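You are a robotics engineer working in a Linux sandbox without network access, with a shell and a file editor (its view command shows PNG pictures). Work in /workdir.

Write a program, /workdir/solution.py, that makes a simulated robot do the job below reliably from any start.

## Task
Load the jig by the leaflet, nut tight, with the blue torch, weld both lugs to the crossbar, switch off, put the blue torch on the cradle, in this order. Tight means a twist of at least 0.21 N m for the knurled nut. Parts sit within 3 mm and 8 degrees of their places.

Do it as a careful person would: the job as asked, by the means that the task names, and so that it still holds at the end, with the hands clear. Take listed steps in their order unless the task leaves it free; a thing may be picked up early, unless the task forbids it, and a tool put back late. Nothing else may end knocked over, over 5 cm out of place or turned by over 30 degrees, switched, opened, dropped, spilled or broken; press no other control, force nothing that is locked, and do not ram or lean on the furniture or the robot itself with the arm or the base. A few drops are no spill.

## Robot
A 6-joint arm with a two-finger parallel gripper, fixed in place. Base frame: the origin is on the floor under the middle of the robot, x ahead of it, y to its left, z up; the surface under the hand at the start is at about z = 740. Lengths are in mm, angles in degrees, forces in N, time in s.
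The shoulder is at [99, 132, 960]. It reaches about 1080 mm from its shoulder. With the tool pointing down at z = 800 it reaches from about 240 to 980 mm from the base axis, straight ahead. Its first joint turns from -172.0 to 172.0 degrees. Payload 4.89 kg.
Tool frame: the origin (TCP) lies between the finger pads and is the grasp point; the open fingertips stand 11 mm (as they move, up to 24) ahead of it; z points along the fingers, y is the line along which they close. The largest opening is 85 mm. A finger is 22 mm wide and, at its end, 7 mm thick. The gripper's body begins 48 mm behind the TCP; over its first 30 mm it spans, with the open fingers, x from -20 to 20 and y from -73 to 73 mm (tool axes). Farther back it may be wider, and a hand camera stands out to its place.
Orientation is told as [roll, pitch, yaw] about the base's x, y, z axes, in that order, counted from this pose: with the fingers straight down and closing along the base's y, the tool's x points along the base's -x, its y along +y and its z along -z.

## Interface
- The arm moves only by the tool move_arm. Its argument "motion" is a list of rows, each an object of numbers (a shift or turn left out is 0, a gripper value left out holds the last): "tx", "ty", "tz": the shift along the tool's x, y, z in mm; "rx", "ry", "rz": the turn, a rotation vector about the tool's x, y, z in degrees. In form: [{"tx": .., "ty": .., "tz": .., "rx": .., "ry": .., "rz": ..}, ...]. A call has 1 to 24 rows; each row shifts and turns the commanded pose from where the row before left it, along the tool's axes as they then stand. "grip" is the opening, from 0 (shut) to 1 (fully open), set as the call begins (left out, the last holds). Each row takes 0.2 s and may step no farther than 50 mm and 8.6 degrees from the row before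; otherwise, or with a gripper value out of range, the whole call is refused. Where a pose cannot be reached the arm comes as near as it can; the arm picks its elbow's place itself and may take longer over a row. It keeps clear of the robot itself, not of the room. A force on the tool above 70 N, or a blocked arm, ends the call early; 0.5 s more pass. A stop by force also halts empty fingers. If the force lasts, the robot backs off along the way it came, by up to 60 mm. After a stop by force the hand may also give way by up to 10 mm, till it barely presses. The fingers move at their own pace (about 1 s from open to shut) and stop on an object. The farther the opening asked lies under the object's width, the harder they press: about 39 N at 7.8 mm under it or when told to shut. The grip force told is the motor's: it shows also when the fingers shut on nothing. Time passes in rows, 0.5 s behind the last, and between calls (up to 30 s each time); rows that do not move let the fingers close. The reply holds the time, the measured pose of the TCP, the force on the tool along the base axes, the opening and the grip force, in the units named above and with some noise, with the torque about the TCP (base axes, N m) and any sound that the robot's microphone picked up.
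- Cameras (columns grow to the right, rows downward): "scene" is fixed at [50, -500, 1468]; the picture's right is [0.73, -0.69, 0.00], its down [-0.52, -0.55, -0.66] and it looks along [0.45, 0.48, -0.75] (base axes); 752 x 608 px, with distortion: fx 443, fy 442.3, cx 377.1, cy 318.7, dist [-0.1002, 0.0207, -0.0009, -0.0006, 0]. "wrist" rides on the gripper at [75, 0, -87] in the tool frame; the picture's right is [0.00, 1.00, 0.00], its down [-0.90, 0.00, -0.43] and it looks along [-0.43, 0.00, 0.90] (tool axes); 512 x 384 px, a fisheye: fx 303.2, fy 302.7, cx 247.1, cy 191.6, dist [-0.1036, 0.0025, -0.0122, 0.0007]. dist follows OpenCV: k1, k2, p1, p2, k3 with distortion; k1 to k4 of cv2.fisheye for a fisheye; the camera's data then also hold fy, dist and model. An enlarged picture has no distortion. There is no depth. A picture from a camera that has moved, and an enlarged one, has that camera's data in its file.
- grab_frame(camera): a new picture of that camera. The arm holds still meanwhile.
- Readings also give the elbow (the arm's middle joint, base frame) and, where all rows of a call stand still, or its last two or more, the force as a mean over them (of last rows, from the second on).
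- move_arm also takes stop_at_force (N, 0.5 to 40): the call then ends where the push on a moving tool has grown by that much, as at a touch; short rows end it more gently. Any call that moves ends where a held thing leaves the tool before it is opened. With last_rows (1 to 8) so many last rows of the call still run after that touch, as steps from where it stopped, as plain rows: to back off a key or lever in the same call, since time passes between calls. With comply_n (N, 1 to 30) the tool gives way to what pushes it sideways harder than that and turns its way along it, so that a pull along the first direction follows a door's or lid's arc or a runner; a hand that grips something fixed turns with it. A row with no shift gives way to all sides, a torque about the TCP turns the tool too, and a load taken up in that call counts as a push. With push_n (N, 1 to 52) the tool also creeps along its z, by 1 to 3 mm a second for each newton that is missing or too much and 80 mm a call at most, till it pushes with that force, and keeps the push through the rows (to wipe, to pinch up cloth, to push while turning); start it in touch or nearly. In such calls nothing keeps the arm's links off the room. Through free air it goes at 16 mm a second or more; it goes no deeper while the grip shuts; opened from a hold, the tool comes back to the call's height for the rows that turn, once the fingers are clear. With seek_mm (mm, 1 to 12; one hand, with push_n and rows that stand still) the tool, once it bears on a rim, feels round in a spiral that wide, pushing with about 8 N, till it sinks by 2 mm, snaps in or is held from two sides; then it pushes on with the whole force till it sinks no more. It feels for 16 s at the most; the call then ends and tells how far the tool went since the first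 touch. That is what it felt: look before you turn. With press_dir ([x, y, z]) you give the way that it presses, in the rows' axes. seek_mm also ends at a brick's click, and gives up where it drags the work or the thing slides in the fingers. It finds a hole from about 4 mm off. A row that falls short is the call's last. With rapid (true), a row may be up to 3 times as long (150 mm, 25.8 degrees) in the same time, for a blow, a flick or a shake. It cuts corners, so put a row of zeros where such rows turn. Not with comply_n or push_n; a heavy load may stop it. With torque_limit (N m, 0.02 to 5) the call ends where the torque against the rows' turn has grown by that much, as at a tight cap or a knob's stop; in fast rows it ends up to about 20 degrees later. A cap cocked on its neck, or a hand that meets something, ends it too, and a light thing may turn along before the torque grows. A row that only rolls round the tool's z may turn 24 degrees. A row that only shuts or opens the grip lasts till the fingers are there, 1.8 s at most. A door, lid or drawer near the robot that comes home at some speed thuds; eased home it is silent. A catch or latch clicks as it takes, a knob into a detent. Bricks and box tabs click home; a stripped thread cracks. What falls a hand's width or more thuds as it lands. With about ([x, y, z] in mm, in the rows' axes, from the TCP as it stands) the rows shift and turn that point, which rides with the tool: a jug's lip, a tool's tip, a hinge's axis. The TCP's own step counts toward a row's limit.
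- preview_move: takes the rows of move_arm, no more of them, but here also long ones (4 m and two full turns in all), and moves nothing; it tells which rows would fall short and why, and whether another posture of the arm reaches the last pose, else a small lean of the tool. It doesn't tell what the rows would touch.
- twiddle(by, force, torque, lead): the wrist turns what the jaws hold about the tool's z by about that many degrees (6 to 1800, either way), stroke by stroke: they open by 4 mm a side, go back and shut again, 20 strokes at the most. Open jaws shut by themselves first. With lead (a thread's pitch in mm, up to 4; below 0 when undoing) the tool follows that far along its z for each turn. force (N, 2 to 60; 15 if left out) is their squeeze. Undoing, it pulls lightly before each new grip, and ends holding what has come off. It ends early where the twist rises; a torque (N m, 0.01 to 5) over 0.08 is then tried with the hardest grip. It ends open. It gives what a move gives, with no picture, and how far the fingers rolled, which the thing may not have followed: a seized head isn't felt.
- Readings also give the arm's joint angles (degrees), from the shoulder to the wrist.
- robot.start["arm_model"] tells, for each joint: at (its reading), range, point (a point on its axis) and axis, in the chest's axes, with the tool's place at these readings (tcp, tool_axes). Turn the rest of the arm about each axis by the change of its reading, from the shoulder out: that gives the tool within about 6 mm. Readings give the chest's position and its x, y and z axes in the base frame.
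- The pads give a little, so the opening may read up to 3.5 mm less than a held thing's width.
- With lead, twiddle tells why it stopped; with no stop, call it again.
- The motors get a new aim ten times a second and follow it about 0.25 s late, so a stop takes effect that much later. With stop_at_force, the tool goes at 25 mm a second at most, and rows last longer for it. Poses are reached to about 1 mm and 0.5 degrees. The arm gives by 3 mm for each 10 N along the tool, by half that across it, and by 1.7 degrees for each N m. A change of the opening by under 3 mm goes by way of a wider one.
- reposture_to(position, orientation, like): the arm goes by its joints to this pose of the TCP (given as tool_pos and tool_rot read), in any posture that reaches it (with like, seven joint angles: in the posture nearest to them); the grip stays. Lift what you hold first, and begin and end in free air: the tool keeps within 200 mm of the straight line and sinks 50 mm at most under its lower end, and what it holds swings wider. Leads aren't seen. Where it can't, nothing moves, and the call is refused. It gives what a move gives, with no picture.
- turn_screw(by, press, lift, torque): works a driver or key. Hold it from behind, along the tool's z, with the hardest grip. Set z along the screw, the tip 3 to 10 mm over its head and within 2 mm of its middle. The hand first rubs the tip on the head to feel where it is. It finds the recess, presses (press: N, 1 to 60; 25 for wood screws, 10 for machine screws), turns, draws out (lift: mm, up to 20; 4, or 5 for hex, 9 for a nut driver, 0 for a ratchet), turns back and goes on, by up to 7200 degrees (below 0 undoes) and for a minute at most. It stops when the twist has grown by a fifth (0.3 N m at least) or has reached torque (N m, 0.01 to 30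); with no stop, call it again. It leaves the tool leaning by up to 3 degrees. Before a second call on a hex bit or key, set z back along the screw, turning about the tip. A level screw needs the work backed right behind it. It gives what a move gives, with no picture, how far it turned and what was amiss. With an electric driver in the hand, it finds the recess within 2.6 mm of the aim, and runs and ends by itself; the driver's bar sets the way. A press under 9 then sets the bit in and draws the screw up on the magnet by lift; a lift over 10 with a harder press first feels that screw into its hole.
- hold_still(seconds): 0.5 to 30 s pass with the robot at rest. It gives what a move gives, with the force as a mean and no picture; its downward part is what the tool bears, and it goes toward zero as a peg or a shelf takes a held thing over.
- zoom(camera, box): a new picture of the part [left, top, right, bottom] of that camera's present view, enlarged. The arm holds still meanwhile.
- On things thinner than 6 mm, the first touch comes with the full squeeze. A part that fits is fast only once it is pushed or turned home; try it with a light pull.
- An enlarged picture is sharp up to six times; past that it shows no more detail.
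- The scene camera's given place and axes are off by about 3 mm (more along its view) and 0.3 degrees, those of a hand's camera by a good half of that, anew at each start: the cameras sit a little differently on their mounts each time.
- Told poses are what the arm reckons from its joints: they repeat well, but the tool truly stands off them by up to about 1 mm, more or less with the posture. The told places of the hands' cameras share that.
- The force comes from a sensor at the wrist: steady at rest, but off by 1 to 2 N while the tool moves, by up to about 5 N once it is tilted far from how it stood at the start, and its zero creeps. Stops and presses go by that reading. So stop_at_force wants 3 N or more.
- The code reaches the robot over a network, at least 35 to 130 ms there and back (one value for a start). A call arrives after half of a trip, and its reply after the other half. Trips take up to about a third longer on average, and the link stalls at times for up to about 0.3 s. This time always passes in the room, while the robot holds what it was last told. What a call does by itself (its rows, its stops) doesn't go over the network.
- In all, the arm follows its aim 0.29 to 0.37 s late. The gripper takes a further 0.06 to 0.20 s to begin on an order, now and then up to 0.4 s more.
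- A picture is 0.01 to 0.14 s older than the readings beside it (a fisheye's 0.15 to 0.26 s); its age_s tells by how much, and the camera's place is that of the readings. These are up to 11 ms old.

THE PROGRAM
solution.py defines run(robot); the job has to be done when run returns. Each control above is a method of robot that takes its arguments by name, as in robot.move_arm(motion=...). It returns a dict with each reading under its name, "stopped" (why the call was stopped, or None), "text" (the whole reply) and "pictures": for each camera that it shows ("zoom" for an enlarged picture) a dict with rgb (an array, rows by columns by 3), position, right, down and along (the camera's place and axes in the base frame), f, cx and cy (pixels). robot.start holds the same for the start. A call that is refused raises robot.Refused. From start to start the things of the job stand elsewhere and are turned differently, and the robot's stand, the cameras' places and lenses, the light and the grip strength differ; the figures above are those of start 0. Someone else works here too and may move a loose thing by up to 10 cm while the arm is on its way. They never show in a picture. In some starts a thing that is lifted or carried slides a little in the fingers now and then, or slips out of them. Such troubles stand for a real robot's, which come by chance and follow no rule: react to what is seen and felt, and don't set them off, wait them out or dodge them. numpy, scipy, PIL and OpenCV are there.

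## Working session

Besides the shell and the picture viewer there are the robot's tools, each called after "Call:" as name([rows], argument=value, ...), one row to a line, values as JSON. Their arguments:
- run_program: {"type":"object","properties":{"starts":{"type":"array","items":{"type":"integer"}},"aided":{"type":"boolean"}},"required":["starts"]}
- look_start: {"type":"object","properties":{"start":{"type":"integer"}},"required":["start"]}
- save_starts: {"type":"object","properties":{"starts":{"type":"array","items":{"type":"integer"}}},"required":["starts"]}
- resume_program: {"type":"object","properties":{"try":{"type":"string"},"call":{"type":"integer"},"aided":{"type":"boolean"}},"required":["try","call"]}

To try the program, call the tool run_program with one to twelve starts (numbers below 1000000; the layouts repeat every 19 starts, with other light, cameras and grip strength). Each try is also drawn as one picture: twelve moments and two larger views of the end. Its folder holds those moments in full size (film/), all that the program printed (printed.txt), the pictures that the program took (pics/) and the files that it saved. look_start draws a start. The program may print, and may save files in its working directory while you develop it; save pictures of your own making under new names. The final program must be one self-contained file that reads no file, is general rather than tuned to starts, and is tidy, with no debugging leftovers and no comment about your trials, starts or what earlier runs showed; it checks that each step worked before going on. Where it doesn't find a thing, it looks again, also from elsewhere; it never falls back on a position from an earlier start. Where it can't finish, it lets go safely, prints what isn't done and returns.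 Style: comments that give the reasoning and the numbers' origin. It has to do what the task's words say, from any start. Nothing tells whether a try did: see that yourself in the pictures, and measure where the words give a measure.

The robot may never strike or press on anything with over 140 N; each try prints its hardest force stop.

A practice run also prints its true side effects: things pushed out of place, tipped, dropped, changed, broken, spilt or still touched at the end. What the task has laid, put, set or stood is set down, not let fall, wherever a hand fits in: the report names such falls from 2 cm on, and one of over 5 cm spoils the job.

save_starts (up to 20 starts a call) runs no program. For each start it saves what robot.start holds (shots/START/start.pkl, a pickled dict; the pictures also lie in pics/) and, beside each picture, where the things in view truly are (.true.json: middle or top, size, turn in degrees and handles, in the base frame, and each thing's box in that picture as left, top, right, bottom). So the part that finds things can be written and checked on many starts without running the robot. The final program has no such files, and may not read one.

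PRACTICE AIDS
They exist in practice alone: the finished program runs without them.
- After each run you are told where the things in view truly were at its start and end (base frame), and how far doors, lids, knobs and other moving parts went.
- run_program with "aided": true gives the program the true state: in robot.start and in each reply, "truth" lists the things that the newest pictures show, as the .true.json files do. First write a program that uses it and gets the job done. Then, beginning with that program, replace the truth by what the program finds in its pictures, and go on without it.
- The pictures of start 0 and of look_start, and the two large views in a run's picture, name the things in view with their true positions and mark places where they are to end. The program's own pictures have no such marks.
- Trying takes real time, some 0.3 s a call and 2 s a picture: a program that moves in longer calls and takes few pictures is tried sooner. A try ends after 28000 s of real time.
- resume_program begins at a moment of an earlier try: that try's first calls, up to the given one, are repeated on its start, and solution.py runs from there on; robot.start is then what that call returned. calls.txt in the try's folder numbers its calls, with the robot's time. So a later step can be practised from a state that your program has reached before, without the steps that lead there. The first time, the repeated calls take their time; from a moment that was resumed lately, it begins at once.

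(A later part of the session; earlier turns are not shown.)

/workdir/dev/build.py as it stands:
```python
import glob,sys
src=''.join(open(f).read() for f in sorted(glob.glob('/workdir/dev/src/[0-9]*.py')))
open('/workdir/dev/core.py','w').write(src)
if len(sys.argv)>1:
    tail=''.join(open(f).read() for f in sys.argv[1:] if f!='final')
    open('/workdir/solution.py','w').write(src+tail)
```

```bash
cd /workdir && sed -n 331,620p dev/src/7_job.py; cat dev/tail.py dev/drop.py
```

```text
        self.arm.feel(tool.shifted(-6 * Z), 4, 2)
        self.arm.move(self.arm.pose.shifted(shift), 3, push_n=15 if part is BAR else 6)
        self.loose[self.loose.index(thing)] = part, pose.shifted(shift)
        self.check(self.arm.move(self.arm.pose.shifted(Z * 25), 10))

    def set_aside(self, thing, goal=None):
        thing, pictures = self.examine(thing)
        plan = self.plan_aside(thing, goal)
        if not plan:
            return self.drag(thing)
        self.pick(thing, pictures, plan)
        self.put(plan.goal, 0)
        self.loose.append((thing[0], squared(thing[0], plan.goal)))

    def make_room(self, thing, goal):
        """Move what keeps a part from its place: the part itself to a handier spot, or else its neighbour."""
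        part, pose = thing
        if not self.plan_aside(thing, goal):
            for other in self.loose:
                near = min(norm(other[1].p - place.p) for place in (pose, goal)) < other[0].radius + 120
                if other is not thing and near and self.plan(thing, alike(part, goal) + alike(part, pose), other):
                    return self.set_aside(other)
        return self.set_aside(thing, goal)

    def seat(self, part, goal, *without):
        """Where a part truly sits on its guide, and how sure that is."""
        others, slack = self.others(*without), (1, 1, 3, 1, 1, 0.1 if part.round else 3)
        pictures = self.close_up(part, goal, others)
        tries = [fit(part, goal.shifted(Z * up), pictures, others, slack) for up in (0, -8, 6, 12, 20, 30)]
        return max(tries, key=lambda t: t[1] - 0.003 * norm(t[0].p - goal.p))

    def try_step(self, part, place, depth):
        """One go at a step of the leaflet. It tells whether the part is loaded: a go may only make room."""
        if self.held:
            self.set_down()
        if self.stale:
            self.take_stock(part)
        goal = self.jig @ place
        goals = alike(part, goal)
        # Of two alike, the one nearer the jig goes first: it is the likelier to be in the way.
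        things = sorted((t for t in self.loose if t[0] is part), key=lambda t: norm(t[1].p - self.jig.p))
        if not things:
            raise Lost(f"no {part.name} is in sight")
        thing = next((t for t in things if self.plan(t, goals)), things[0])
        for other in self.loose:
            if other is not thing and Solids([other]).distance(goal(part.body)).min() < 4:
                return self.set_aside(other)
        thing, pictures = self.examine(thing)
        plan = self.plan(thing, goals)
        if not plan and self.bumps:
            self.bumps = []
            raise Lost(f"something unseen is in the way to the {part.name}")
        if not plan:
            return self.make_room(thing, goal)
        self.pick(thing, pictures, plan)
        self.put(plan.goal, depth)
        pose, score = self.seat(part, goal)
        if score < 0.45:
            raise Lost(f"the {part.name} isn't seen in its place")
        # The job allows 3 mm and 8 degrees. A nut may rest at any height on the thread.
        if norm(pose.p - goal.p) > (9 if part is NUT else 2.8) or angle(pose.axis, goal.axis) > 5:
            self.loose.append((part, squared(part, pose)))
            raise Upset(f"the {part.name} doesn't sit right")
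        self.fixed.append((part, goal))
        return True

    def try_tighten(self):
        """Run the nut down. It is tight when the twist has risen and it is seen to lie on the strap."""
        nut, tight = dict(self.fixed)[NUT], self.jig((0, 38, 64))
        # The fingertips end 3.5 above the strap.
        grips = [Pose(nut.p + Z * (fingertip(NUT.width) - 4.5), tool_down(yaw)) for yaw in range(0, 360, 15)]
        tool = min(grips, key=wrist_cost)
        self.travel(tool.shifted(Z * 20), NUT.width + 16)
        self.check(self.arm.move(tool.shifted(Z * 20)) or self.arm.feel(tool, step=2))
        for _ in range(6):
            # 0.3 N m leaves a margin over the 0.21 asked for. The stud is an M8: 1.25 mm a turn.
            self.arm.reading = self.robot.twiddle(by=1800, force=15, torque=0.3, lead=1.25)
            if self.arm.reading["stopped"] or tool.p[2] - self.arm.pose.p[2] > nut.p[2] - tight[2] + 2:
                break
        firm = "torque" in (self.arm.reading["stopped"] or "")
        self.release(NUT.width + 16, 25)
        pose, score = self.seat(NUT, Pose(tight), self.fixed[-1])
        self.fixed[-1] = NUT, Pose(np.r_[tight[:2], np.clip(pose.p[2], tight[2], nut.p[2])]) if score > 0.45 else nut
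        return firm and score > 0.45 and pose.p[2] - tight[2] < SEATED


class Welder(Loader):
    """Works the torch. Its button clicks on and off; one hand can press it only while the cradle bears the torch."""

    def __init__(self, robot):
        super().__init__(robot)
        self.live = False
        self.home = None  # the torch's pose on the cradle
        self.taken = None  # the grip in which it left the cradle
        self.regrips = 0
        self.unwelded = {}  # for each seam, a picture from before
        self.gaps = collections.Counter()  # for each seam, how many passes in a row left a gap

    def torch_things(self):
        return [thing for thing in self.fixed if thing[0] in (TORCH, LEAD)]

    def note_torch(self, pose):
        self.fixed = [thing for thing in self.fixed if thing not in self.torch_things()]
        if pose:
            self.fixed += [(TORCH, pose), (LEAD, pose)]

    def locate_torch(self):
        guess, others = dict(self.fixed).get(TORCH, self.home), self.others(*self.torch_things())
        pictures = self.close_up(TORCH, guess, others)
        tries = [fit(TORCH, guess @ Pose(X * along), pictures, others, (4, 4, 3, 3, 2, 4)) for along in (0, 8, -8)]
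        pose, score = max(tries, key=lambda t: t[1])
        if score < 0.4:
            raise Upset("the torch isn't seen on its cradle")
        self.note_torch(pose)
        self.home = self.home or pose
        return pose

    def press_button(self):
        """Press the button with the shut fingers; it has switched if it clicked."""
        torch = self.locate_torch()
        room, options = Solids(self.others()), []
        for yaw, pitch in itertools.product(range(0, 360, 30), (0, -10, -20)):
            R = tool_down(heading(torch.R[:, 0]) + yaw, pitch)
            # Leaning fingers press with an edge.
            tool = Pose(torch(BUTTON) - R @ vec(7 if pitch else 0, 0, fingertip(0)), R)
            options.append((wrist_cost(tool, self.last_joint()) + abs(pitch) / 10, tool))
        tool = cheapest(options, lambda tool: crowding(tool.shifted(Z * 10), [0], room, 25))[1]
        if tool is None:
            raise Upset("the button is out of reach")
        self.travel(tool.shifted(Z * 25), 0)
        self.check(self.arm.feel(tool.shifted(Z * 8)))
        self.arm.feel(tool.shifted(-9 * Z), 10, 1)  # the button goes in by 4, and the arm gives by 3
        clicked = "click" in self.arm.reading["text"]
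        self.live ^= clicked
        self.check(self.arm.move(tool.shifted(Z * 25), 10))
        if not clicked:
            raise Upset("the button didn't click")

    def take_torch(self):
        """Grip the handle from above, at its balance; leaning back, if the reach allows, shows the camera more."""
        torch = self.locate_torch()
        room = Solids(self.others(*self.torch_things()))
        options = [((20 - pitch) / 10, Pose((10, 0, 10), tool_down(180, pitch))) for pitch in range(20, -31, -5)]
        grip = cheapest(options, lambda grip: crowding(torch @ grip, (30, 54), room, 40))[1]
        if grip is None:
            raise Upset("the torch is out of reach")
        tool = torch @ grip
        self.travel(tool.shifted(Z * 40), 54)
        self.check(self.arm.move(tool.shifted(Z * 40)) or self.arm.feel(tool))
        self.arm.grip(0)
        if not 26 < self.arm.opening < 33:
            self.release(54, 40)
            raise Upset("the fingers didn't close on the torch")
        self.note_torch(None)
        self.taken = grip @ Pose(tool.inverse(self.arm.pose.p) * (1, 0, 1))
        self.held = TORCH, self.taken
        self.check(self.arm.feel(tool.shifted(Z * 30), FIRM + 3))  # it weighs 3 N

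    def rest_torch(self):
        """Lower the torch into its cradle till that bears it, and let go."""
        self.travel((self.home @ self.held[1]).shifted(Z * 30), down=False, rest=2)
        self.regard_held()
        tool = self.home @ self.held[1]
        self.check(self.arm.feel(tool.shifted(Z * 22)) or self.arm.move(tool.shifted(Z * 22)))
        self.arm.feel(tool.shifted(-5 * Z), 8, 1.5)
        self.check()
        if self.arm.pose.p[2] - tool.p[2] > 4:
            self.arm.feel(tool.shifted(Z * 30), FIRM + 3)
            raise Upset("the torch doesn't sink into its cradle")
        self.note_torch(self.home)
        self.release(54, 40)

    def view_seam(self, seam):
        """A picture down into a seam's corner, past the side of the held torch."""
        self.travel(viewpoint(seam((0, -50, 0)), heading(seam.R[:, 0]) - 90, 20, 290, -17), rest=2)
        return self.arm.picture(seam.p, 34)

    def run_bead(self, seam, first, last):
        """Lead the wire along the corner. The welder's label asks for 3 to 8 mm/s: a millimetre a row makes 5."""
        level = seam.R @ turn(Z * 90)  # a level torch points its nozzle into the corner at 50 degrees

        def tool(u, back=0):
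            return Pose(seam((u, -0.9, 0.4)) - level @ (WIRE_TIP + back * NOZZLE), level) @ self.held[1]

        self.travel(tool(first + 2.5, 25), rest=2)
        self.regard_held()
        # From one picture the wire of a torch that has slid is less sure than that of one fresh from the cradle.
        if norm(self.held[1].inverse.p - self.taken.inverse.p) > 3 and self.regrips < 2:
            self.regrips += 1
            self.rest_torch()
            raise Upset("the torch slid in the fingers")
        self.check(self.arm.move(tool(first + 2.5, 10), 10, rest=1))
        run = [tool(u) for u in np.arange(first, last - 0.1, -1.02)]
        self.check(self.arm.follow([tool(first + 1.5, 3)] + run + [tool(last - 1, 8), tool(last - 1, 25)]))

    def try_weld(self, middle):
        """Weld a lug's 44 mm seam, or the stretch of it that shows no bead yet."""
        seam = self.jig @ Pose((middle, -20, 28))
        if not self.held:
            if not self.live:
                self.press_button()
            self.take_torch()
        picture = self.view_seam(seam)
        # A bead changes over a third of the strip; without one, next to nothing changes.
        bare = np.flatnonzero(bead_cover(self.unwelded.setdefault(middle, picture), picture, seam) < 0.12)
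        if len(bare):
            self.run_bead(seam, 5.5 * bare[-1] - 16, 5.5 * bare[0] - 22.5)
            bare = np.flatnonzero(bead_cover(self.unwelded[middle], self.view_seam(seam), seam) < 0.12)
        if len(bare) == 8:
            self.live = False
            self.rest_torch()
            raise Upset("the torch struck no arc")
        self.gaps[middle] = self.gaps[middle] + 1 if len(bare) else 0
        return self.gaps[middle] in (0, 3)  # yet more passes might burn through the tube

    def try_switch_off(self):
        if self.held and self.held[0] is TORCH:
            self.rest_torch()
        if self.live:
            self.press_button()
        return True

    def try_put_away(self):
        """Take the torch, now off, and put it squarely on its cradle for good."""
        if not self.held:
            self.take_torch()
        self.rest_torch()
        return norm(self.locate_torch().p - self.home.p) < 8

    def try_empty_hand(self):
        if self.held and self.held[0] is not TORCH:
            self.set_down()
        return self.try_switch_off()

    def withdraw(self):
        if self.held:
            # Nothing better has worked: lower the thing till it bears on something, and let go.
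            self.arm.feel(self.arm.pose.shifted(Z * (TABLE - 5 - lowest(self.arm.pose, self.hand()))))
            self.release(self.arm.opening + 10, 50)
        if self.jig:
            self.travel(Pose(self.jig((0, -100, 260)), tool_down(heading(self.jig.p))), 85)
        return True

    def persist(self, action, *arguments):
        """Try an action till it tells that it worked."""
        for _ in range(12):
            try:
                if action(*arguments):
                    return
            except (Upset, self.robot.Refused) as upset:
                print("Once more:", upset)
                self.stale |= isinstance(upset, Lost)
        raise GiveUp("it went wrong too often")


def run(robot):
    job = Welder(robot)
    agenda = ([("find the jig", job.find_jig)]
              + [(f"load a {step.part.name}", job.try_step, *step) for step in STEPS]
              + [("tighten the nut", job.try_tighten),
                 ("weld the first lug", job.try_weld, 45), ("weld the second lug", job.try_weld, -45),
                 ("switch off", job.try_switch_off), ("put the torch on the cradle", job.try_put_away)])
    # However the job goes, the torch is left off and the hand empty and out of the way.
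    closing = [("set down the load and leave the torch off", job.try_empty_hand), ("take the hand away", job.withdraw)]
    undone = []
    for item in agenda + closing:
        name, action, *arguments = item
        if undone and item not in closing:
            undone.append(name)
            continue
        try:
            job.persist(action, *arguments)
        except GiveUp as reason:
            print(f"Can't {name}: {reason}.")
            undone.append(name)
    if any(job.gaps.values()):
        undone.append("close a gap in a bead")
    print(f"Not done: {', '.join(undone)}." if undone else "The job is done.")


# ================= DEBUG TAIL
import pickle, time, traceback, sys
LOG=[]; _T=[0.0]; TRUTH={}
def fmt(v): return np.array2string(np.asarray(v,float),precision=1,suppress_small=True,floatmode='fixed').replace('  ',' ').replace('[ ','[')
class Spy:
    def __init__(s,r): s.r=r; s.start=r.start; s.Refused=r.Refused; s.n=0; s.job=None; s.z=0
    def __getattr__(s,name):
        f=getattr(s.r,name)
        def g(**kw):
            s.n+=1; s.z+=name=='zoom'; r=f(**kw); _T[0]=r.get('t',_T[0])
            for t in r.get('truth') or []:
                if 'centre' in t: TRUTH.setdefault(t['name'],[]).insert(0,t)
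            if 'tool_pos' in r:
                opts={k:(round(v,2) if isinstance(v,float) else v) for k,v in kw.items() if k!='motion'}
                extra=[l[:110] for l in r['text'].split('\n') if l.startswith(('heard','fingers rolled','the tool went'))]
                j=s.job and s.job.jig
                LOG.append('  #%d t%.0f %s %d %s J%s rot%s F%s T%s op%.1f g%.0f %s %s'%(s.n,r['t'],name[:4],len(kw.get('motion',[])),opts or '',fmt(j.inverse(r['tool_pos']) if j else r['tool_pos']),fmt(r['tool_rot']),fmt(r['contact_force']),r['wrist_torque'],r['opening'],r['grasp_force'],(r['stopped'] or '')[:150],extra or ''))
            else: LOG.append('  #%d %s z%d'%(s.n,name,s.z))
            return r
        return g
def say(*a):
    line='[%d t%.0f] '%(SPY.n,_T[0])+' '.join(map(str,a)); LOG.append(line); return line
def print(*a): sys.stdout.write(say(*a)[:170]+'\n')
PICS=[]
def keep(tag,pictures,**kw):
    PICS.append(dict(tag=tag,n=SPY.n,pics=[dict(lens={k:v for k,v in p.lens.items() if k!='rgb'},tool=(p.tool.p,p.tool.R),cam=(p.camera.p,p.camera.R),op=p.opening,n=p.n) for p in pictures],**kw))
def P(p): return (p.p,p.R)
def W(L): return [(a.name,b.p,b.R) for a,b in L]
def wrapf(owner,name,after):
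    d=globals() if owner is None else None
    f=d[name] if d else getattr(owner,name)
    def g(*a,**k):
        r=f(*a,**k); after(r,*a); return r
    if d: d[name]=g
    else: setattr(owner,name,g)
def JJ(p): return fmt(SPY.job.jig.inverse(p))
wrapf(Arm,'picture',lambda r,*a: setattr(r,'n',SPY.z))
wrapf(None,'calibrate',lambda r,*a: say('cal',fmt(r[0].p),'%.1f'%heading(r[0].R[:,0]),fmt(r[1].p-CAMERA.p),'%.2f'%r[2]))
_ov=[None]
wrapf(Overview,'__init__',lambda r,o,p,c,h,*a: np.size(h)>1 and _ov.__setitem__(0,p))
wrapf(Workshop,'find_parts',lambda r,j,*a: keep('survey',_ov[0],shape='jig',pose=P(j.jig),others=W(j.fixed),loose=W(j.loose)) or say('survey',len(j.fixed),*['%s%s%s'%(a.name[:3],fmt(j.jig.inverse(b.p).round()).replace('.0',''),'/%d'%angle(b.axis,Z) if b.axis[2]<.99 else '') for a,b in j.loose]))
wrapf(None,'pinpoint',lambda r,part,g,pics,o: (say('exam',part.name,JJ(r[0].p),'tilt %.0f'%angle(r[0].axis,Z),'%.2f'%r[1]),keep('exam',pics,shape=part.name,pose=P(r[0]),guess=P(g),others=W(o))))
def _inf(r,sh,e,pic,o):
    say('hand',sh.name,fmt(pic.tool.R.T@(r[0].p-e.p)),fmt(pic.tool.R.T@turn_of(r[0].R@e.R.T)),'%.2f'%r[1]); keep('hand',[pic],shape=sh.name,pose=P(r[0]),guess=P(e),others=W(o))
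wrapf(None,'in_fingers',_inf)
_last=[None]
wrapf(Workshop,'close_up',lambda r,*a:_last.__setitem__(0,r))
wrapf(Loader,'seat',lambda r,j,part,goal,*w:(say('seat',part.name,fmt(j.jig.R.T@(r[0].p-goal.p)),fmt(turn_of(r[0].R@goal.R.T)),'%.2f'%r[1]),keep('seat',_last[0],shape=part.name,pose=P(r[0]),guess=P(goal),others=W(j.others(*w)))))
wrapf(Welder,'locate_torch',lambda r,j:(say('torch',JJ(r.p),fmt(turn_of(j.jig.R.T@r.R@turn(Z*-90)))),keep('torch',_last[0],shape='torch',pose=P(r),guess=P(r),others=[])))
wrapf(None,'bead_cover',lambda r,a,b,seam: a is b or (say('bead',r.round(2)),keep('bead',[a,b],shape='lug',pose=P(seam),others=[])))
wrapf(Loader,'ease_home',lambda r,j,t: say('ease left %.1f'%(j.arm.pose.p[2]-t.p[2])))
_nov=novelties
def novelties(*a):
    L=list(itertools.islice(_nov(*a),6)); say('novel',*[fmt(SPY.job.jig.inverse(p)[:2].round()).replace('.0','') for p in L]); return iter(L)
wrapf(None,'plan_drag',lambda r,part,*a: say('drag',part.name,r and (JJ(r[0].p),fmt(SPY.job.jig.R.T@r[1]))))
_pick=Loader.pick
def pick(j,thing,pictures,plan):
    say('plan',thing[0].name,'c%.1f lean %d>%d op%d'%(plan.cost,angle((plan.start@plan.grip).axis,-Z),angle((plan.goal@plan.grip).axis,-Z),plan.opening),fmt(plan.grip.p),'to',JJ(plan.goal.p)); return _pick(j,thing,pictures,plan)
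Loader.pick=pick
STATES={}
def state(j): return dict(jig=P(j.jig),mount=P(j.arm.mount),fixed=W(j.fixed),loose=W(j.loose),vacated=W(j.vacated),live=j.live,home=j.home and P(j.home),lens={k:v for k,v in j.arm.lens.items() if k!='rgb'},held=j.held and (j.held[0].name,*P(j.held[1])))
_persist=Welder.persist
def persist(j,action,*a,**k):
    if j.jig: STATES[SPY.n]=state(j)
    say('==',action.__name__,a[0].name if a and hasattr(a[0],'name') else ''); return _persist(j,action,*a,**k)
Welder.persist=persist
wrapf(Workshop,'__init__',lambda r,j,robot:setattr(SPY,'job',j))
_run=run
def main(robot): _run(robot)
def run(robot):
    global SPY
    SPY=Spy(robot)
    try: main(SPY)
    except Exception: sys.stdout.write(say(traceback.format_exc()[-900:]))
    say('cpu %.0f'%time.process_time())
    open('log.txt','w').write('\n'.join(LOG)+'\n'); pickle.dump(dict(pics=PICS,states=STATES),open('dbg.pkl','wb'))

# ===== practice only: let parts go in mid-air to exercise the recovery
import random
_put=Loader.put; DROPPED=collections.Counter(); RNG=random.Random()
def put(j,goal,depth):
    part=j.held[0]
    if not DROPPED: RNG.seed(round(float(j.jig.p[0]*1000)))
    DROPPED['n']+=1
    if depth and DROPPED[part]<1 and RNG.random()<.75:
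        DROPPED[part]+=1
        mode=RNG.random()
        if mode<.65:
            up=RNG.uniform(20,70); j.arm.move(j.arm.pose.shifted(Z*up),10); say('DROP',part.name,'up %.0f'%up)
        else:
            j.rise(); room,points=Solids(j.others()),j.hand()
            top=way_out((goal@j.held[1]).shifted(Z*(depth+5)),points,room)[1]; rows=route(j.arm.pose,top,points,room)
            k=RNG.randint(1,len(rows)); j.arm.follow(rows[:k]); say('DROP',part.name,'row %d/%d'%(k,len(rows)),JJ(j.arm.pose.p))
        j.arm.grip(part.width+10); j.arm.grip(0); j.check()
    return _put(j,goal,depth)
Loader.put=put
```

```bash
cd /workdir && python3 dev/build.py dev/tail.py dev/drop.py && ls runs | tail -30
```

```text
015_start29
015_start31
015_start33
015_start35
015_start36
015_start37
016_start23
016_start25
016_start27
016_start28
016_start30
016_start32
016_start34
016_start38
016_start40
016_start41
016_start43
016_start55
017_start100
017_start101
017_start102
017_start103
017_start112
017_start95
017_start96
017_start97
017_start98
017_start99
018_start19
018_start24
```

Call:
run_program(starts=[23,25,27,28,30,32,40,41], aided=true)

```text
start 23: the program ran to its end; ended at 1498 s after 472 calls; force stops 0; side effects: none; picture: runs/019_start23/film.png
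truly, at the start (base frame, mm): crossbar middle [677.0, -301.0, 760.0], turned -130.0 degrees; locating pin middle [815.0, -332.0, 777.0], turned -43.0 degrees; pivot bush middle [865.0, -217.0, 777.0], turned 137.0 degrees; copper spacer middle [236.0, -503.0, 750.0], turned -91.0 degrees; lug plate middle [267.0, -588.0, 763.0], turned -134.0 degrees; locating pin middle [517.0, -364.0, 793.0], turned -148.0 degrees; pivot bush middle [822.0, -141.0, 777.0], turned 171.0 degrees; copper spacer middle [469.0, -549.0, 750.0], turned -144.0 degrees; lug plate middle [212.0, -646.0, 763.0], turned -134.0 degrees; clamp strap middle [787.0, -251.0, 764.0], turned -135.0 degrees; knurled nut middle [960.0, -157.0, 748.0], turned 164.0 degrees; blue torch middle [479.0, -738.0, 807.0], turned -135.0 degrees; cradle top [460.0, -756.0, 819.0], turned -135.0 degrees; blue lug board middle [283.0, -571.0, 752.0], turned -134.0 degrees; red torch button middle [492.0, -724.0, 856.0], slid to -0.0 (shut 0.0, open 4.0)
truly, at the end (base frame, mm): crossbar middle [670.0, -290.0, 760.0], turned -142.0 degrees; locating pin middle [605.0, -435.0, 779.0], turned 166.0 degrees; pivot bush middle [485.0, -314.0, 787.0], turned 51.0 degrees; copper spacer middle [236.0, -503.0, 750.0], turned -91.0 degrees; lug plate middle [267.0, -588.0, 763.0], turned -134.0 degrees; locating pin middle [485.0, -314.0, 779.0], turned -164.0 degrees; pivot bush middle [605.0, -435.0, 787.0], turned 125.0 degrees; copper spacer middle [469.0, -549.0, 750.0], turned -144.0 degrees; lug plate middle [212.0, -646.0, 763.0], turned -134.0 degrees; clamp strap middle [787.0, -250.0, 764.0], turned -135.0 degrees; knurled nut middle [960.0, -157.0, 748.0], turned 164.0 degrees; blue torch middle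 [479.0, -738.0, 807.0], turned -135.0 degrees; cradle top [460.0, -756.0, 819.0], turned -135.0 degrees; red torch button middle [492.0, -724.0, 856.0], slid to -0.0 (shut 0.0, open 4.0); blue lug board middle [283.0, -571.0, 752.0], turned -134.0 degrees
truly, parts that move: red torch button slides from 0 (shut) to 4 (open) mm: -0 at the start, -0 to -0 on the way, -0 at the end
[66 t130] Once more: the pin slipped out of the fingers
[152 t375] Once more: the bush slipped out of the fingers
[235 t516] Once more: the crossbar slipped out of the fingers
[324 t685] Once more: the crossbar won't go to its place
[470 t1493] Can't load a crossbar: it went wrong too often.
[472 t1498] Not done: load a crossbar, load a spacer, load a spacer, load a lug, load a lug, load a strap, load a nut, tighten the nut, weld the first lug, weld the secon

start 25: the program ran to its end; ended at 1882 s after 813 calls; force stops 0; side effects: none; picture: runs/019_start25/film.png
truly, at the start (base frame, mm): crossbar middle [595.0, -218.0, 760.0], turned 46.0 degrees; locating pin middle [524.0, -370.0, 793.0], turned 13.0 degrees; pivot bush middle [859.0, -260.0, 765.0], turned -151.0 degrees; copper spacer middle [158.0, -662.0, 750.0], turned 145.0 degrees; lug plate middle [309.0, -518.0, 763.0], turned -135.0 degrees; locating pin middle [885.0, -65.0, 777.0], turned 34.0 degrees; pivot bush middle [738.0, -127.0, 777.0], turned 35.0 degrees; copper spacer middle [444.0, -541.0, 750.0], turned 74.0 degrees; lug plate middle [253.0, -575.0, 763.0], turned -135.0 degrees; clamp strap middle [757.0, -178.0, 764.0], turned -132.0 degrees; knurled nut middle [885.0, -169.0, 748.0], turned -129.0 degrees; blue torch middle [443.0, -702.0, 807.0], turned -135.0 degrees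; cradle top [425.0, -721.0, 819.0], turned -135.0 degrees; blue pin board middle [722.0, -98.0, 754.0], turned -132.0 degrees
truly, at the end (base frame, mm): crossbar middle [508.0, -338.0, 782.0], turned 45.0 degrees; locating pin middle [569.0, -399.0, 779.0], turned -135.0 degrees; pivot bush middle [569.0, -399.0, 787.0], turned 163.0 degrees; lug plate middle [447.0, -338.0, 780.0], turned -135.0 degrees; locating pin middle [449.0, -279.0, 779.0], turned -41.0 degrees; pivot bush middle [449.0, -279.0, 787.0], turned 0.0 degrees; lug plate middle [510.0, -402.0, 780.0], turned -135.0 degrees; clamp strap middle [535.0, -312.0, 807.0], turned 45.0 degrees; knurled nut middle [536.0, -312.0, 820.0], turned 58.0 degrees; blue torch middle [444.0, -703.0, 807.0], turned -135.0 degrees; cradle top [425.0, -721.0, 819.0], turned -135.0 degrees; blue lug board middle [326.0, -501.0, 752.0], turned -135.0 degrees; red torch button middle [458.0, -689.0, 856.0], slid to -0.0 (shut 0.0, open 4.0)
truly, parts that move: red torch button slides from 0 (shut) to 4 (open) mm: -0 at the start, -0 to 4 on the way, -0 at the end
[42 t94] Once more: the pin slipped out of the fingers
[74 t146] Once more: the pin slipped out of the fingers
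[186 t456] Once more: the bush slipped out of the fingers
[246 t560] Once more: the bush slipped out of the fingers
[305 t667] Once more: the crossbar slipped out of the fingers
[364 t773] Once more: the spacer slipped out of the fingers
[424 t883] Once more: the spacer slipped out of the fingers
[488 t1000] Once more: the lug slipped out of the fingers
[575 t1163] Once more: the strap slipped out of the fingers
[635 t1276] Once more: the nut slipped out of the fingers
[813 t1882] The job is done.

start 27: the program ran to its end; ended at 1297 s after 601 calls; force stops 0; side effects: none; picture: runs/019_start27/film.png
truly, at the start (base frame, mm): crossbar middle [693.0, 289.0, 760.0], turned -95.0 degrees; locating pin middle [659.0, 149.0, 793.0], turned -14.0 degrees; pivot bush middle [503.0, 444.0, 777.0], turned -177.0 degrees; copper spacer middle [602.0, -56.0, 750.0], turned 36.0 degrees; lug plate middle [541.0, -149.0, 763.0], turned -91.0 degrees; locating pin middle [451.0, 356.0, 777.0], turned -78.0 degrees; pivot bush middle [551.0, 494.0, 777.0], turned -2.0 degrees; copper spacer middle [634.0, -213.0, 750.0], turned 35.0 degrees; lug plate middle [540.0, -229.0, 763.0], turned -91.0 degrees; clamp strap middle [696.0, 428.0, 764.0], turned -84.0 degrees; knurled nut middle [722.0, 554.0, 760.0], turned -67.0 degrees; blue torch middle [810.0, -184.0, 807.0], turned -90.0 degrees; cradle top [810.0, -210.0, 819.0], turned -90.0 degrees; blue lug board middle [541.0, -126.0, 752.0], turned -91.0 degrees; blue pin board middle [612.0, 455.0, 754.0], turned -84.0 degrees
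truly, at the end (base frame, mm): crossbar middle [599.0, 120.0, 782.0], turned 90.0 degrees; locating pin middle [515.0, 120.0, 779.0], turned -40.0 degrees; pivot bush middle [515.0, 120.0, 787.0], turned 154.0 degrees; lug plate middle [555.0, 76.0, 780.0], turned -90.0 degrees; locating pin middle [685.0, 120.0, 779.0], turned -108.0 degrees; pivot bush middle [685.0, 120.0, 787.0], turned -65.0 degrees; copper spacer middle [645.0, 77.0, 766.0], turned 65.0 degrees; lug plate middle [645.0, 76.0, 780.0], turned -89.0 degrees; clamp strap middle [600.0, 159.0, 807.0], turned -90.0 degrees; knurled nut middle [600.0, 158.0, 820.0], turned -169.0 degrees; blue torch middle [810.0, -183.0, 807.0], turned -90.0 degrees; cradle top [810.0, -210.0, 819.0], turned -90.0 degrees; blue lug board middle [541.0, -126.0, 752.0], turned -91.0 degrees; red torch button middle [810.0, -163.0, 856.0], slid to -0.0 (shut 0.0, open 4.0)
truly, parts that move: red torch button slides from 0 (shut) to 4 (open) mm: -0 at the start, -0 to 4 on the way, -0 at the end
[42 t93] Once more: the pin slipped out of the fingers
[148 t279] Once more: the bush slipped out of the fingers
[207 t384] Once more: the crossbar slipped out of the fingers
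[270 t521] Once more: the spacer slipped out of the fingers
[357 t680] Once more: the lug slipped out of the fingers
[444 t842] Once more: the strap slipped out of the fingers
[601 t1297] The job is done.

start 28: the program ran to its end; ended at 2009 s after 633 calls; force stops 0; side effects: none; picture: runs/019_start28/film.png
truly, at the start (base frame, mm): crossbar middle [657.0, -332.0, 760.0], turned -140.0 degrees; locating pin middle [479.0, -409.0, 793.0], turned -78.0 degrees; pivot bush middle [799.0, -462.0, 765.0], turned -159.0 degrees; copper spacer middle [169.0, -731.0, 750.0], turned -80.0 degrees; lug plate middle [298.0, -760.0, 763.0], turned -154.0 degrees; locating pin middle [948.0, -236.0, 777.0], turned -145.0 degrees; pivot bush middle [851.0, -307.0, 750.0], turned -139.0 degrees; copper spacer middle [523.0, -655.0, 750.0], turned 90.0 degrees; lug plate middle [226.0, -795.0, 763.0], turned -154.0 degrees; clamp strap middle [774.0, -284.0, 764.0], turned -136.0 degrees; knurled nut middle [844.0, -410.0, 748.0], turned 61.0 degrees; blue torch middle [479.0, -808.0, 807.0], turned -135.0 degrees; cradle top [460.0, -827.0, 819.0], turned -135.0 degrees
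truly, at the end (base frame, mm): crossbar middle [422.0, -566.0, 760.0], turned -149.0 degrees; locating pin middle [485.0, -386.0, 779.0], turned 120.0 degrees; pivot bush middle [604.0, -506.0, 787.0], turned -124.0 degrees; copper spacer middle [169.0, -731.0, 750.0], turned -80.0 degrees; lug plate middle [298.0, -760.0, 763.0], turned -154.0 degrees; locating pin middle [604.0, -505.0, 779.0], turned -145.0 degrees; pivot bush middle [485.0, -386.0, 787.0], turned -160.0 degrees; copper spacer middle [523.0, -655.0, 750.0], turned 90.0 degrees; lug plate middle [226.0, -795.0, 763.0], turned -154.0 degrees; clamp strap middle [774.0, -284.0, 764.0], turned -136.0 degrees; knurled nut middle [844.0, -410.0, 748.0], turned 61.0 degrees; blue torch middle [479.0, -808.0, 807.0], turned -135.0 degrees; cradle top [460.0, -827.0, 819.0], turned -135.0 degrees; red torch button middle [492.0, -795.0, 856.0], slid to -0.0 (shut 0.0, open 4.0); blue lug board middle [319.0, -750.0, 752.0], turned -154.0 degrees
truly, parts that move: red torch button slides from 0 (shut) to 4 (open) mm: -0 at the start, -0 to -0 on the way, -0 at the end
[43 t91] Once more: the pin slipped out of the fingers
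[131 t274] Once more: the bush slipped out of the fingers
[242 t595] Once more: the crossbar slipped out of the fingers
[345 t893] Once more: the crossbar won't go to its place
[406 t1194] Once more: the crossbar slipped out of the fingers
[471 t1455] Once more: the crossbar slipped out of the fingers
[518 t1628] Once more: the crossbar isn't where it was seen
[631 t2005] Can't load a crossbar: it went wrong too often.
[633 t2009] Not done: load a crossbar, load a spacer, load a spacer, load a lug, load a lug, load a strap, load a nut, tighten the nut, weld the first lug, weld the secon

start 30: the program ran to its end; ended at 1443 s after 657 calls; force stops 0; side effects: none; picture: runs/019_start30/film.png
truly, at the start (base frame, mm): crossbar middle [488.0, -193.0, 760.0], turned -133.0 degrees; locating pin middle [578.0, -66.0, 789.0], turned -141.0 degrees; pivot bush middle [714.0, -10.0, 777.0], turned 105.0 degrees; copper spacer middle [386.0, -438.0, 750.0], turned -129.0 degrees; lug plate middle [122.0, -478.0, 763.0], turned -131.0 degrees; locating pin middle [677.0, -296.0, 777.0], turned 119.0 degrees; pivot bush middle [346.0, -155.0, 765.0], turned 66.0 degrees; copper spacer middle [295.0, -453.0, 750.0], turned -128.0 degrees; lug plate middle [69.0, -538.0, 763.0], turned -131.0 degrees; clamp strap middle [699.0, -116.0, 764.0], turned -123.0 degrees; knurled nut middle [764.0, -215.0, 748.0], turned 40.0 degrees; blue torch middle [337.0, -667.0, 807.0], turned -135.0 degrees; cradle top [318.0, -686.0, 819.0], turned -135.0 degrees; red torch button middle [351.0, -653.0, 856.0], slid to -0.0 (shut 0.0, open 4.0); blue lug board middle [137.0, -461.0, 752.0], turned -131.0 degrees
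truly, at the end (base frame, mm): crossbar middle [405.0, -304.0, 782.0], turned -135.0 degrees; locating pin middle [464.0, -364.0, 779.0], turned 121.0 degrees; pivot bush middle [464.0, -364.0, 787.0], turned 75.0 degrees; copper spacer middle [341.0, -303.0, 766.0], turned -141.0 degrees; lug plate middle [404.0, -367.0, 780.0], turned -135.0 degrees; locating pin middle [343.0, -244.0, 779.0], turned 59.0 degrees; pivot bush middle [343.0, -244.0, 787.0], turned -60.0 degrees; copper spacer middle [405.0, -366.0, 766.0], turned -112.0 degrees; lug plate middle [341.0, -303.0, 780.0], turned -135.0 degrees; clamp strap middle [430.0, -278.0, 807.0], turned -135.0 degrees; knurled nut middle [430.0, -277.0, 820.0], turned 72.0 degrees; blue torch middle [337.0, -666.0, 807.0], turned -135.0 degrees; cradle top [318.0, -686.0, 819.0], turned -135.0 degrees; red torch button middle [351.0, -653.0, 856.0], slid to -0.0 (shut 0.0, open 4.0); blue lug board middle [137.0, -461.0, 752.0], turned -131.0 degrees
truly, parts that move: red torch button slides from 0 (shut) to 4 (open) mm: -0 at the start, -0 to 4 on the way, -0 at the end
[67 t136] Once more: the pin slipped out of the fingers
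[129 t237] Once more: the bush slipped out of the fingers
[240 t503] Once more: the crossbar slipped out of the fingers
[268 t545] Once more: the crossbar has been moved
[331 t678] Once more: the spacer slipped out of the fingers
[435 t874] Once more: the lug slipped out of the fingers
[657 t1443] The job is done.

start 32: the program ran to its end; ended at 1552 s after 688 calls; force stops 0; side effects: none; picture: runs/019_start32/film.png
truly, at the start (base frame, mm): crossbar middle [341.0, 591.0, 760.0], turned -43.0 degrees; locating pin middle [470.0, 453.0, 793.0], turned 156.0 degrees; pivot bush middle [302.0, 838.0, 765.0], turned -72.0 degrees; copper spacer middle [656.0, 59.0, 755.0], turned 11.0 degrees; lug plate middle [638.0, 171.0, 763.0], turned -53.0 degrees; locating pin middle [217.0, 872.0, 777.0], turned -119.0 degrees; pivot bush middle [257.0, 756.0, 777.0], turned -124.0 degrees; copper spacer middle [731.0, 308.0, 750.0], turned -71.0 degrees; lug plate middle [687.0, 108.0, 763.0], turned -53.0 degrees; clamp strap middle [322.0, 743.0, 764.0], turned -44.0 degrees; knurled nut middle [387.0, 793.0, 748.0], turned 59.0 degrees; blue torch middle [809.0, 408.0, 807.0], turned -45.0 degrees; cradle top [827.0, 389.0, 819.0], turned -45.0 degrees; blue pin board middle [241.0, 710.0, 754.0], turned -44.0 degrees
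truly, at the end (base frame, mm): crossbar middle [445.0, 474.0, 782.0], turned -45.0 degrees; locating pin middle [385.0, 413.0, 779.0], turned 138.0 degrees; pivot bush middle [506.0, 534.0, 787.0], turned -88.0 degrees; lug plate middle [445.0, 411.0, 780.0], turned -45.0 degrees; locating pin middle [506.0, 534.0, 779.0], turned -164.0 degrees; pivot bush middle [385.0, 414.0, 787.0], turned -154.0 degrees; lug plate middle [508.0, 475.0, 780.0], turned -45.0 degrees; clamp strap middle [419.0, 500.0, 807.0], turned -45.0 degrees; knurled nut middle [419.0, 501.0, 820.0], turned 115.0 degrees; blue torch middle [808.0, 407.0, 807.0], turned -45.0 degrees; cradle top [827.0, 389.0, 819.0], turned -45.0 degrees; red torch button middle [794.0, 421.0, 856.0], slid to -0.0 (shut 0.0, open 4.0); blue lug board middle [624.0, 190.0, 752.0], turned -53.0 degrees
truly, parts that move: red torch button slides from 0 (shut) to 4 (open) mm: -0 at the start, -0 to 4 on the way, -0 at the end
[43 t92] Once more: the pin slipped out of the fingers
[74 t173] Once more: the pin has been moved
[106 t256] Once more: the pin has been moved
[142 t351] Once more: the pin has been moved
[281 t643] Once more: the crossbar slipped out of the fingers
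[340 t742] Once more: the spacer slipped out of the fingers
[443 t943] Once more: the lug slipped out of the fingers
[527 t1087] Once more: the strap slipped out of the fingers
[688 t1552] The job is done.

start 40: the program ran to its end; ended at 2393 s after 946 calls; force stops 0; side effects: locating pin on the floor; picture: runs/019_start40/film.png
truly, at the start (base frame, mm): crossbar middle [690.0, -401.0, 760.0], turned -126.0 degrees; locating pin middle [719.0, -100.0, 789.0], turned -58.0 degrees; pivot bush middle [910.0, -307.0, 765.0], turned -44.0 degrees; copper spacer middle [288.0, -673.0, 762.0], turned 164.0 degrees; lug plate middle [195.0, -700.0, 763.0], turned -155.0 degrees; locating pin middle [621.0, -201.0, 789.0], turned -8.0 degrees; pivot bush middle [685.0, -582.0, 765.0], turned -172.0 degrees; copper spacer middle [552.0, -710.0, 750.0], turned 153.0 degrees; lug plate middle [122.0, -733.0, 763.0], turned -155.0 degrees; clamp strap middle [778.0, -318.0, 764.0], turned -135.0 degrees; knurled nut middle [851.0, -190.0, 751.0], turned 76.0 degrees; blue torch middle [443.0, -844.0, 807.0], turned -135.0 degrees; cradle top [425.0, -863.0, 819.0], turned -135.0 degrees; blue lug board middle [216.0, -690.0, 752.0], turned -155.0 degrees
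truly, at the end (base frame, mm): crossbar middle [690.0, -401.0, 760.0], turned -126.0 degrees; pivot bush middle [910.0, -307.0, 765.0], turned -44.0 degrees; copper spacer middle [288.0, -673.0, 762.0], turned 164.0 degrees; lug plate middle [195.0, -700.0, 763.0], turned -155.0 degrees; locating pin middle [449.0, -420.0, 779.0], turned -68.0 degrees; pivot bush middle [685.0, -582.0, 765.0], turned -172.0 degrees; copper spacer middle [552.0, -710.0, 750.0], turned 153.0 degrees; lug plate middle [122.0, -733.0, 763.0], turned -155.0 degrees; clamp strap middle [778.0, -318.0, 764.0], turned -135.0 degrees; knurled nut middle [851.0, -190.0, 751.0], turned 76.0 degrees; blue torch middle [443.0, -844.0, 807.0], turned -135.0 degrees; cradle top [425.0, -863.0, 819.0], turned -135.0 degrees; red torch button middle [457.0, -830.0, 856.0], slid to -0.0 (shut 0.0, open 4.0); blue lug board middle [216.0, -690.0, 752.0], turned -155.0 degrees
truly, parts that move: red torch button slides from 0 (shut) to 4 (open) mm: -0 at the start, -0 to -0 on the way, -0 at the end
[66 t135] Once more: the pin slipped out of the fingers
[187 t393] Once more: the pin isn't where it was seen
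[243 t530] Once more: the pin isn't where it was seen
[351 t775] Once more: the pin isn't where it was seen
[416 t936] Once more: the pin isn't where it was seen
[537 t1230] Once more: the pin isn't where it was seen
[613 t1432] Once more: the pin isn't where it was seen
[649 t1521] Once more: the pin isn't where it was seen
[813 t1969] Once more: the pin isn't where it was seen
[864 t2157] Once more: the pin has been moved
[893 t2209] Once more: the pin isn't where it was seen
[944 t2388] Once more: the pin has been moved
[944 t2388] Can't load a pin: it went wrong too often.
[946 t2393] Not done: load a pin, load a bush, load a bush, load a crossbar, load a spacer, load a spacer, load a lug, load a lug, load a strap, load a nut, tighten the n

start 41: the program ran to its end; ended at 1467 s after 442 calls; force stops 0; side effects: none; picture: runs/019_start41/film.png
truly, at the start (base frame, mm): crossbar middle [544.0, -173.0, 760.0], turned -137.0 degrees; locating pin middle [695.0, -320.0, 777.0], turned 91.0 degrees; pivot bush middle [631.0, 20.0, 750.0], turned -136.0 degrees; copper spacer middle [143.0, -477.0, 756.0], turned 18.0 degrees; lug plate middle [226.0, -503.0, 763.0], turned -160.0 degrees; locating pin middle [508.0, -328.0, 793.0], turned -16.0 degrees; pivot bush middle [849.0, -83.0, 765.0], turned -36.0 degrees; copper spacer middle [324.0, -304.0, 750.0], turned -164.0 degrees; lug plate middle [151.0, -531.0, 763.0], turned -160.0 degrees; clamp strap middle [736.0, -202.0, 764.0], turned -138.0 degrees; knurled nut middle [827.0, -224.0, 748.0], turned -122.0 degrees; blue torch middle [408.0, -667.0, 807.0], turned -135.0 degrees; cradle top [389.0, -686.0, 819.0], turned -135.0 degrees; blue pin board middle [708.0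, -120.0, 754.0], turned -138.0 degrees; leaflet middle [795.0, -562.0, 873.0], turned -122.0 degrees
truly, at the end (base frame, mm): crossbar middle [453.0, -232.0, 776.0], turned -93.0 degrees; locating pin middle [534.0, -364.0, 779.0], turned 76.0 degrees; pivot bush middle [413.0, -244.0, 787.0], turned 47.0 degrees; copper spacer middle [143.0, -477.0, 756.0], turned 18.0 degrees; lug plate middle [226.0, -503.0, 763.0], turned -160.0 degrees; locating pin middle [413.0, -244.0, 779.0], turned -68.0 degrees; pivot bush middle [534.0, -364.0, 787.0], turned -58.0 degrees; copper spacer middle [324.0, -304.0, 750.0], turned -164.0 degrees; lug plate middle [151.0, -531.0, 763.0], turned -160.0 degrees; clamp strap middle [736.0, -202.0, 764.0], turned -138.0 degrees; knurled nut middle [827.0, -224.0, 748.0], turned -122.0 degrees; blue torch middle [408.0, -667.0, 807.0], turned -135.0 degrees; cradle top [389.0, -686.0, 819.0], turned -135.0 degrees; red torch button middle [421.0, -653.0, 856.0], slid to -0.0 (shut 0.0, open 4.0); blue lug board middle [248.0, -495.0, 752.0], turned -160.0 degrees
truly, parts that move: red torch button slides from 0 (shut) to 4 (open) mm: -0 at the start, -0 to -0 on the way, -0 at the end
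[43 t93] Once more: the pin slipped out of the fingers
[129 t262] Once more: the bush slipped out of the fingers
[217 t435] Once more: the crossbar slipped out of the fingers
[259 t585] Once more: the crossbar isn't where it was seen
[315 t844] Once more: the crossbar isn't where it was seen
[371 t1104] Once more: the crossbar isn't where it was seen
[440 t1463] Can't load a crossbar: it went wrong too often.
[442 t1467] Not done: load a crossbar, load a spacer, load a spacer, load a lug, load a lug, load a strap, load a nut, tighten the nut, weld the first lug, weld the secon
```

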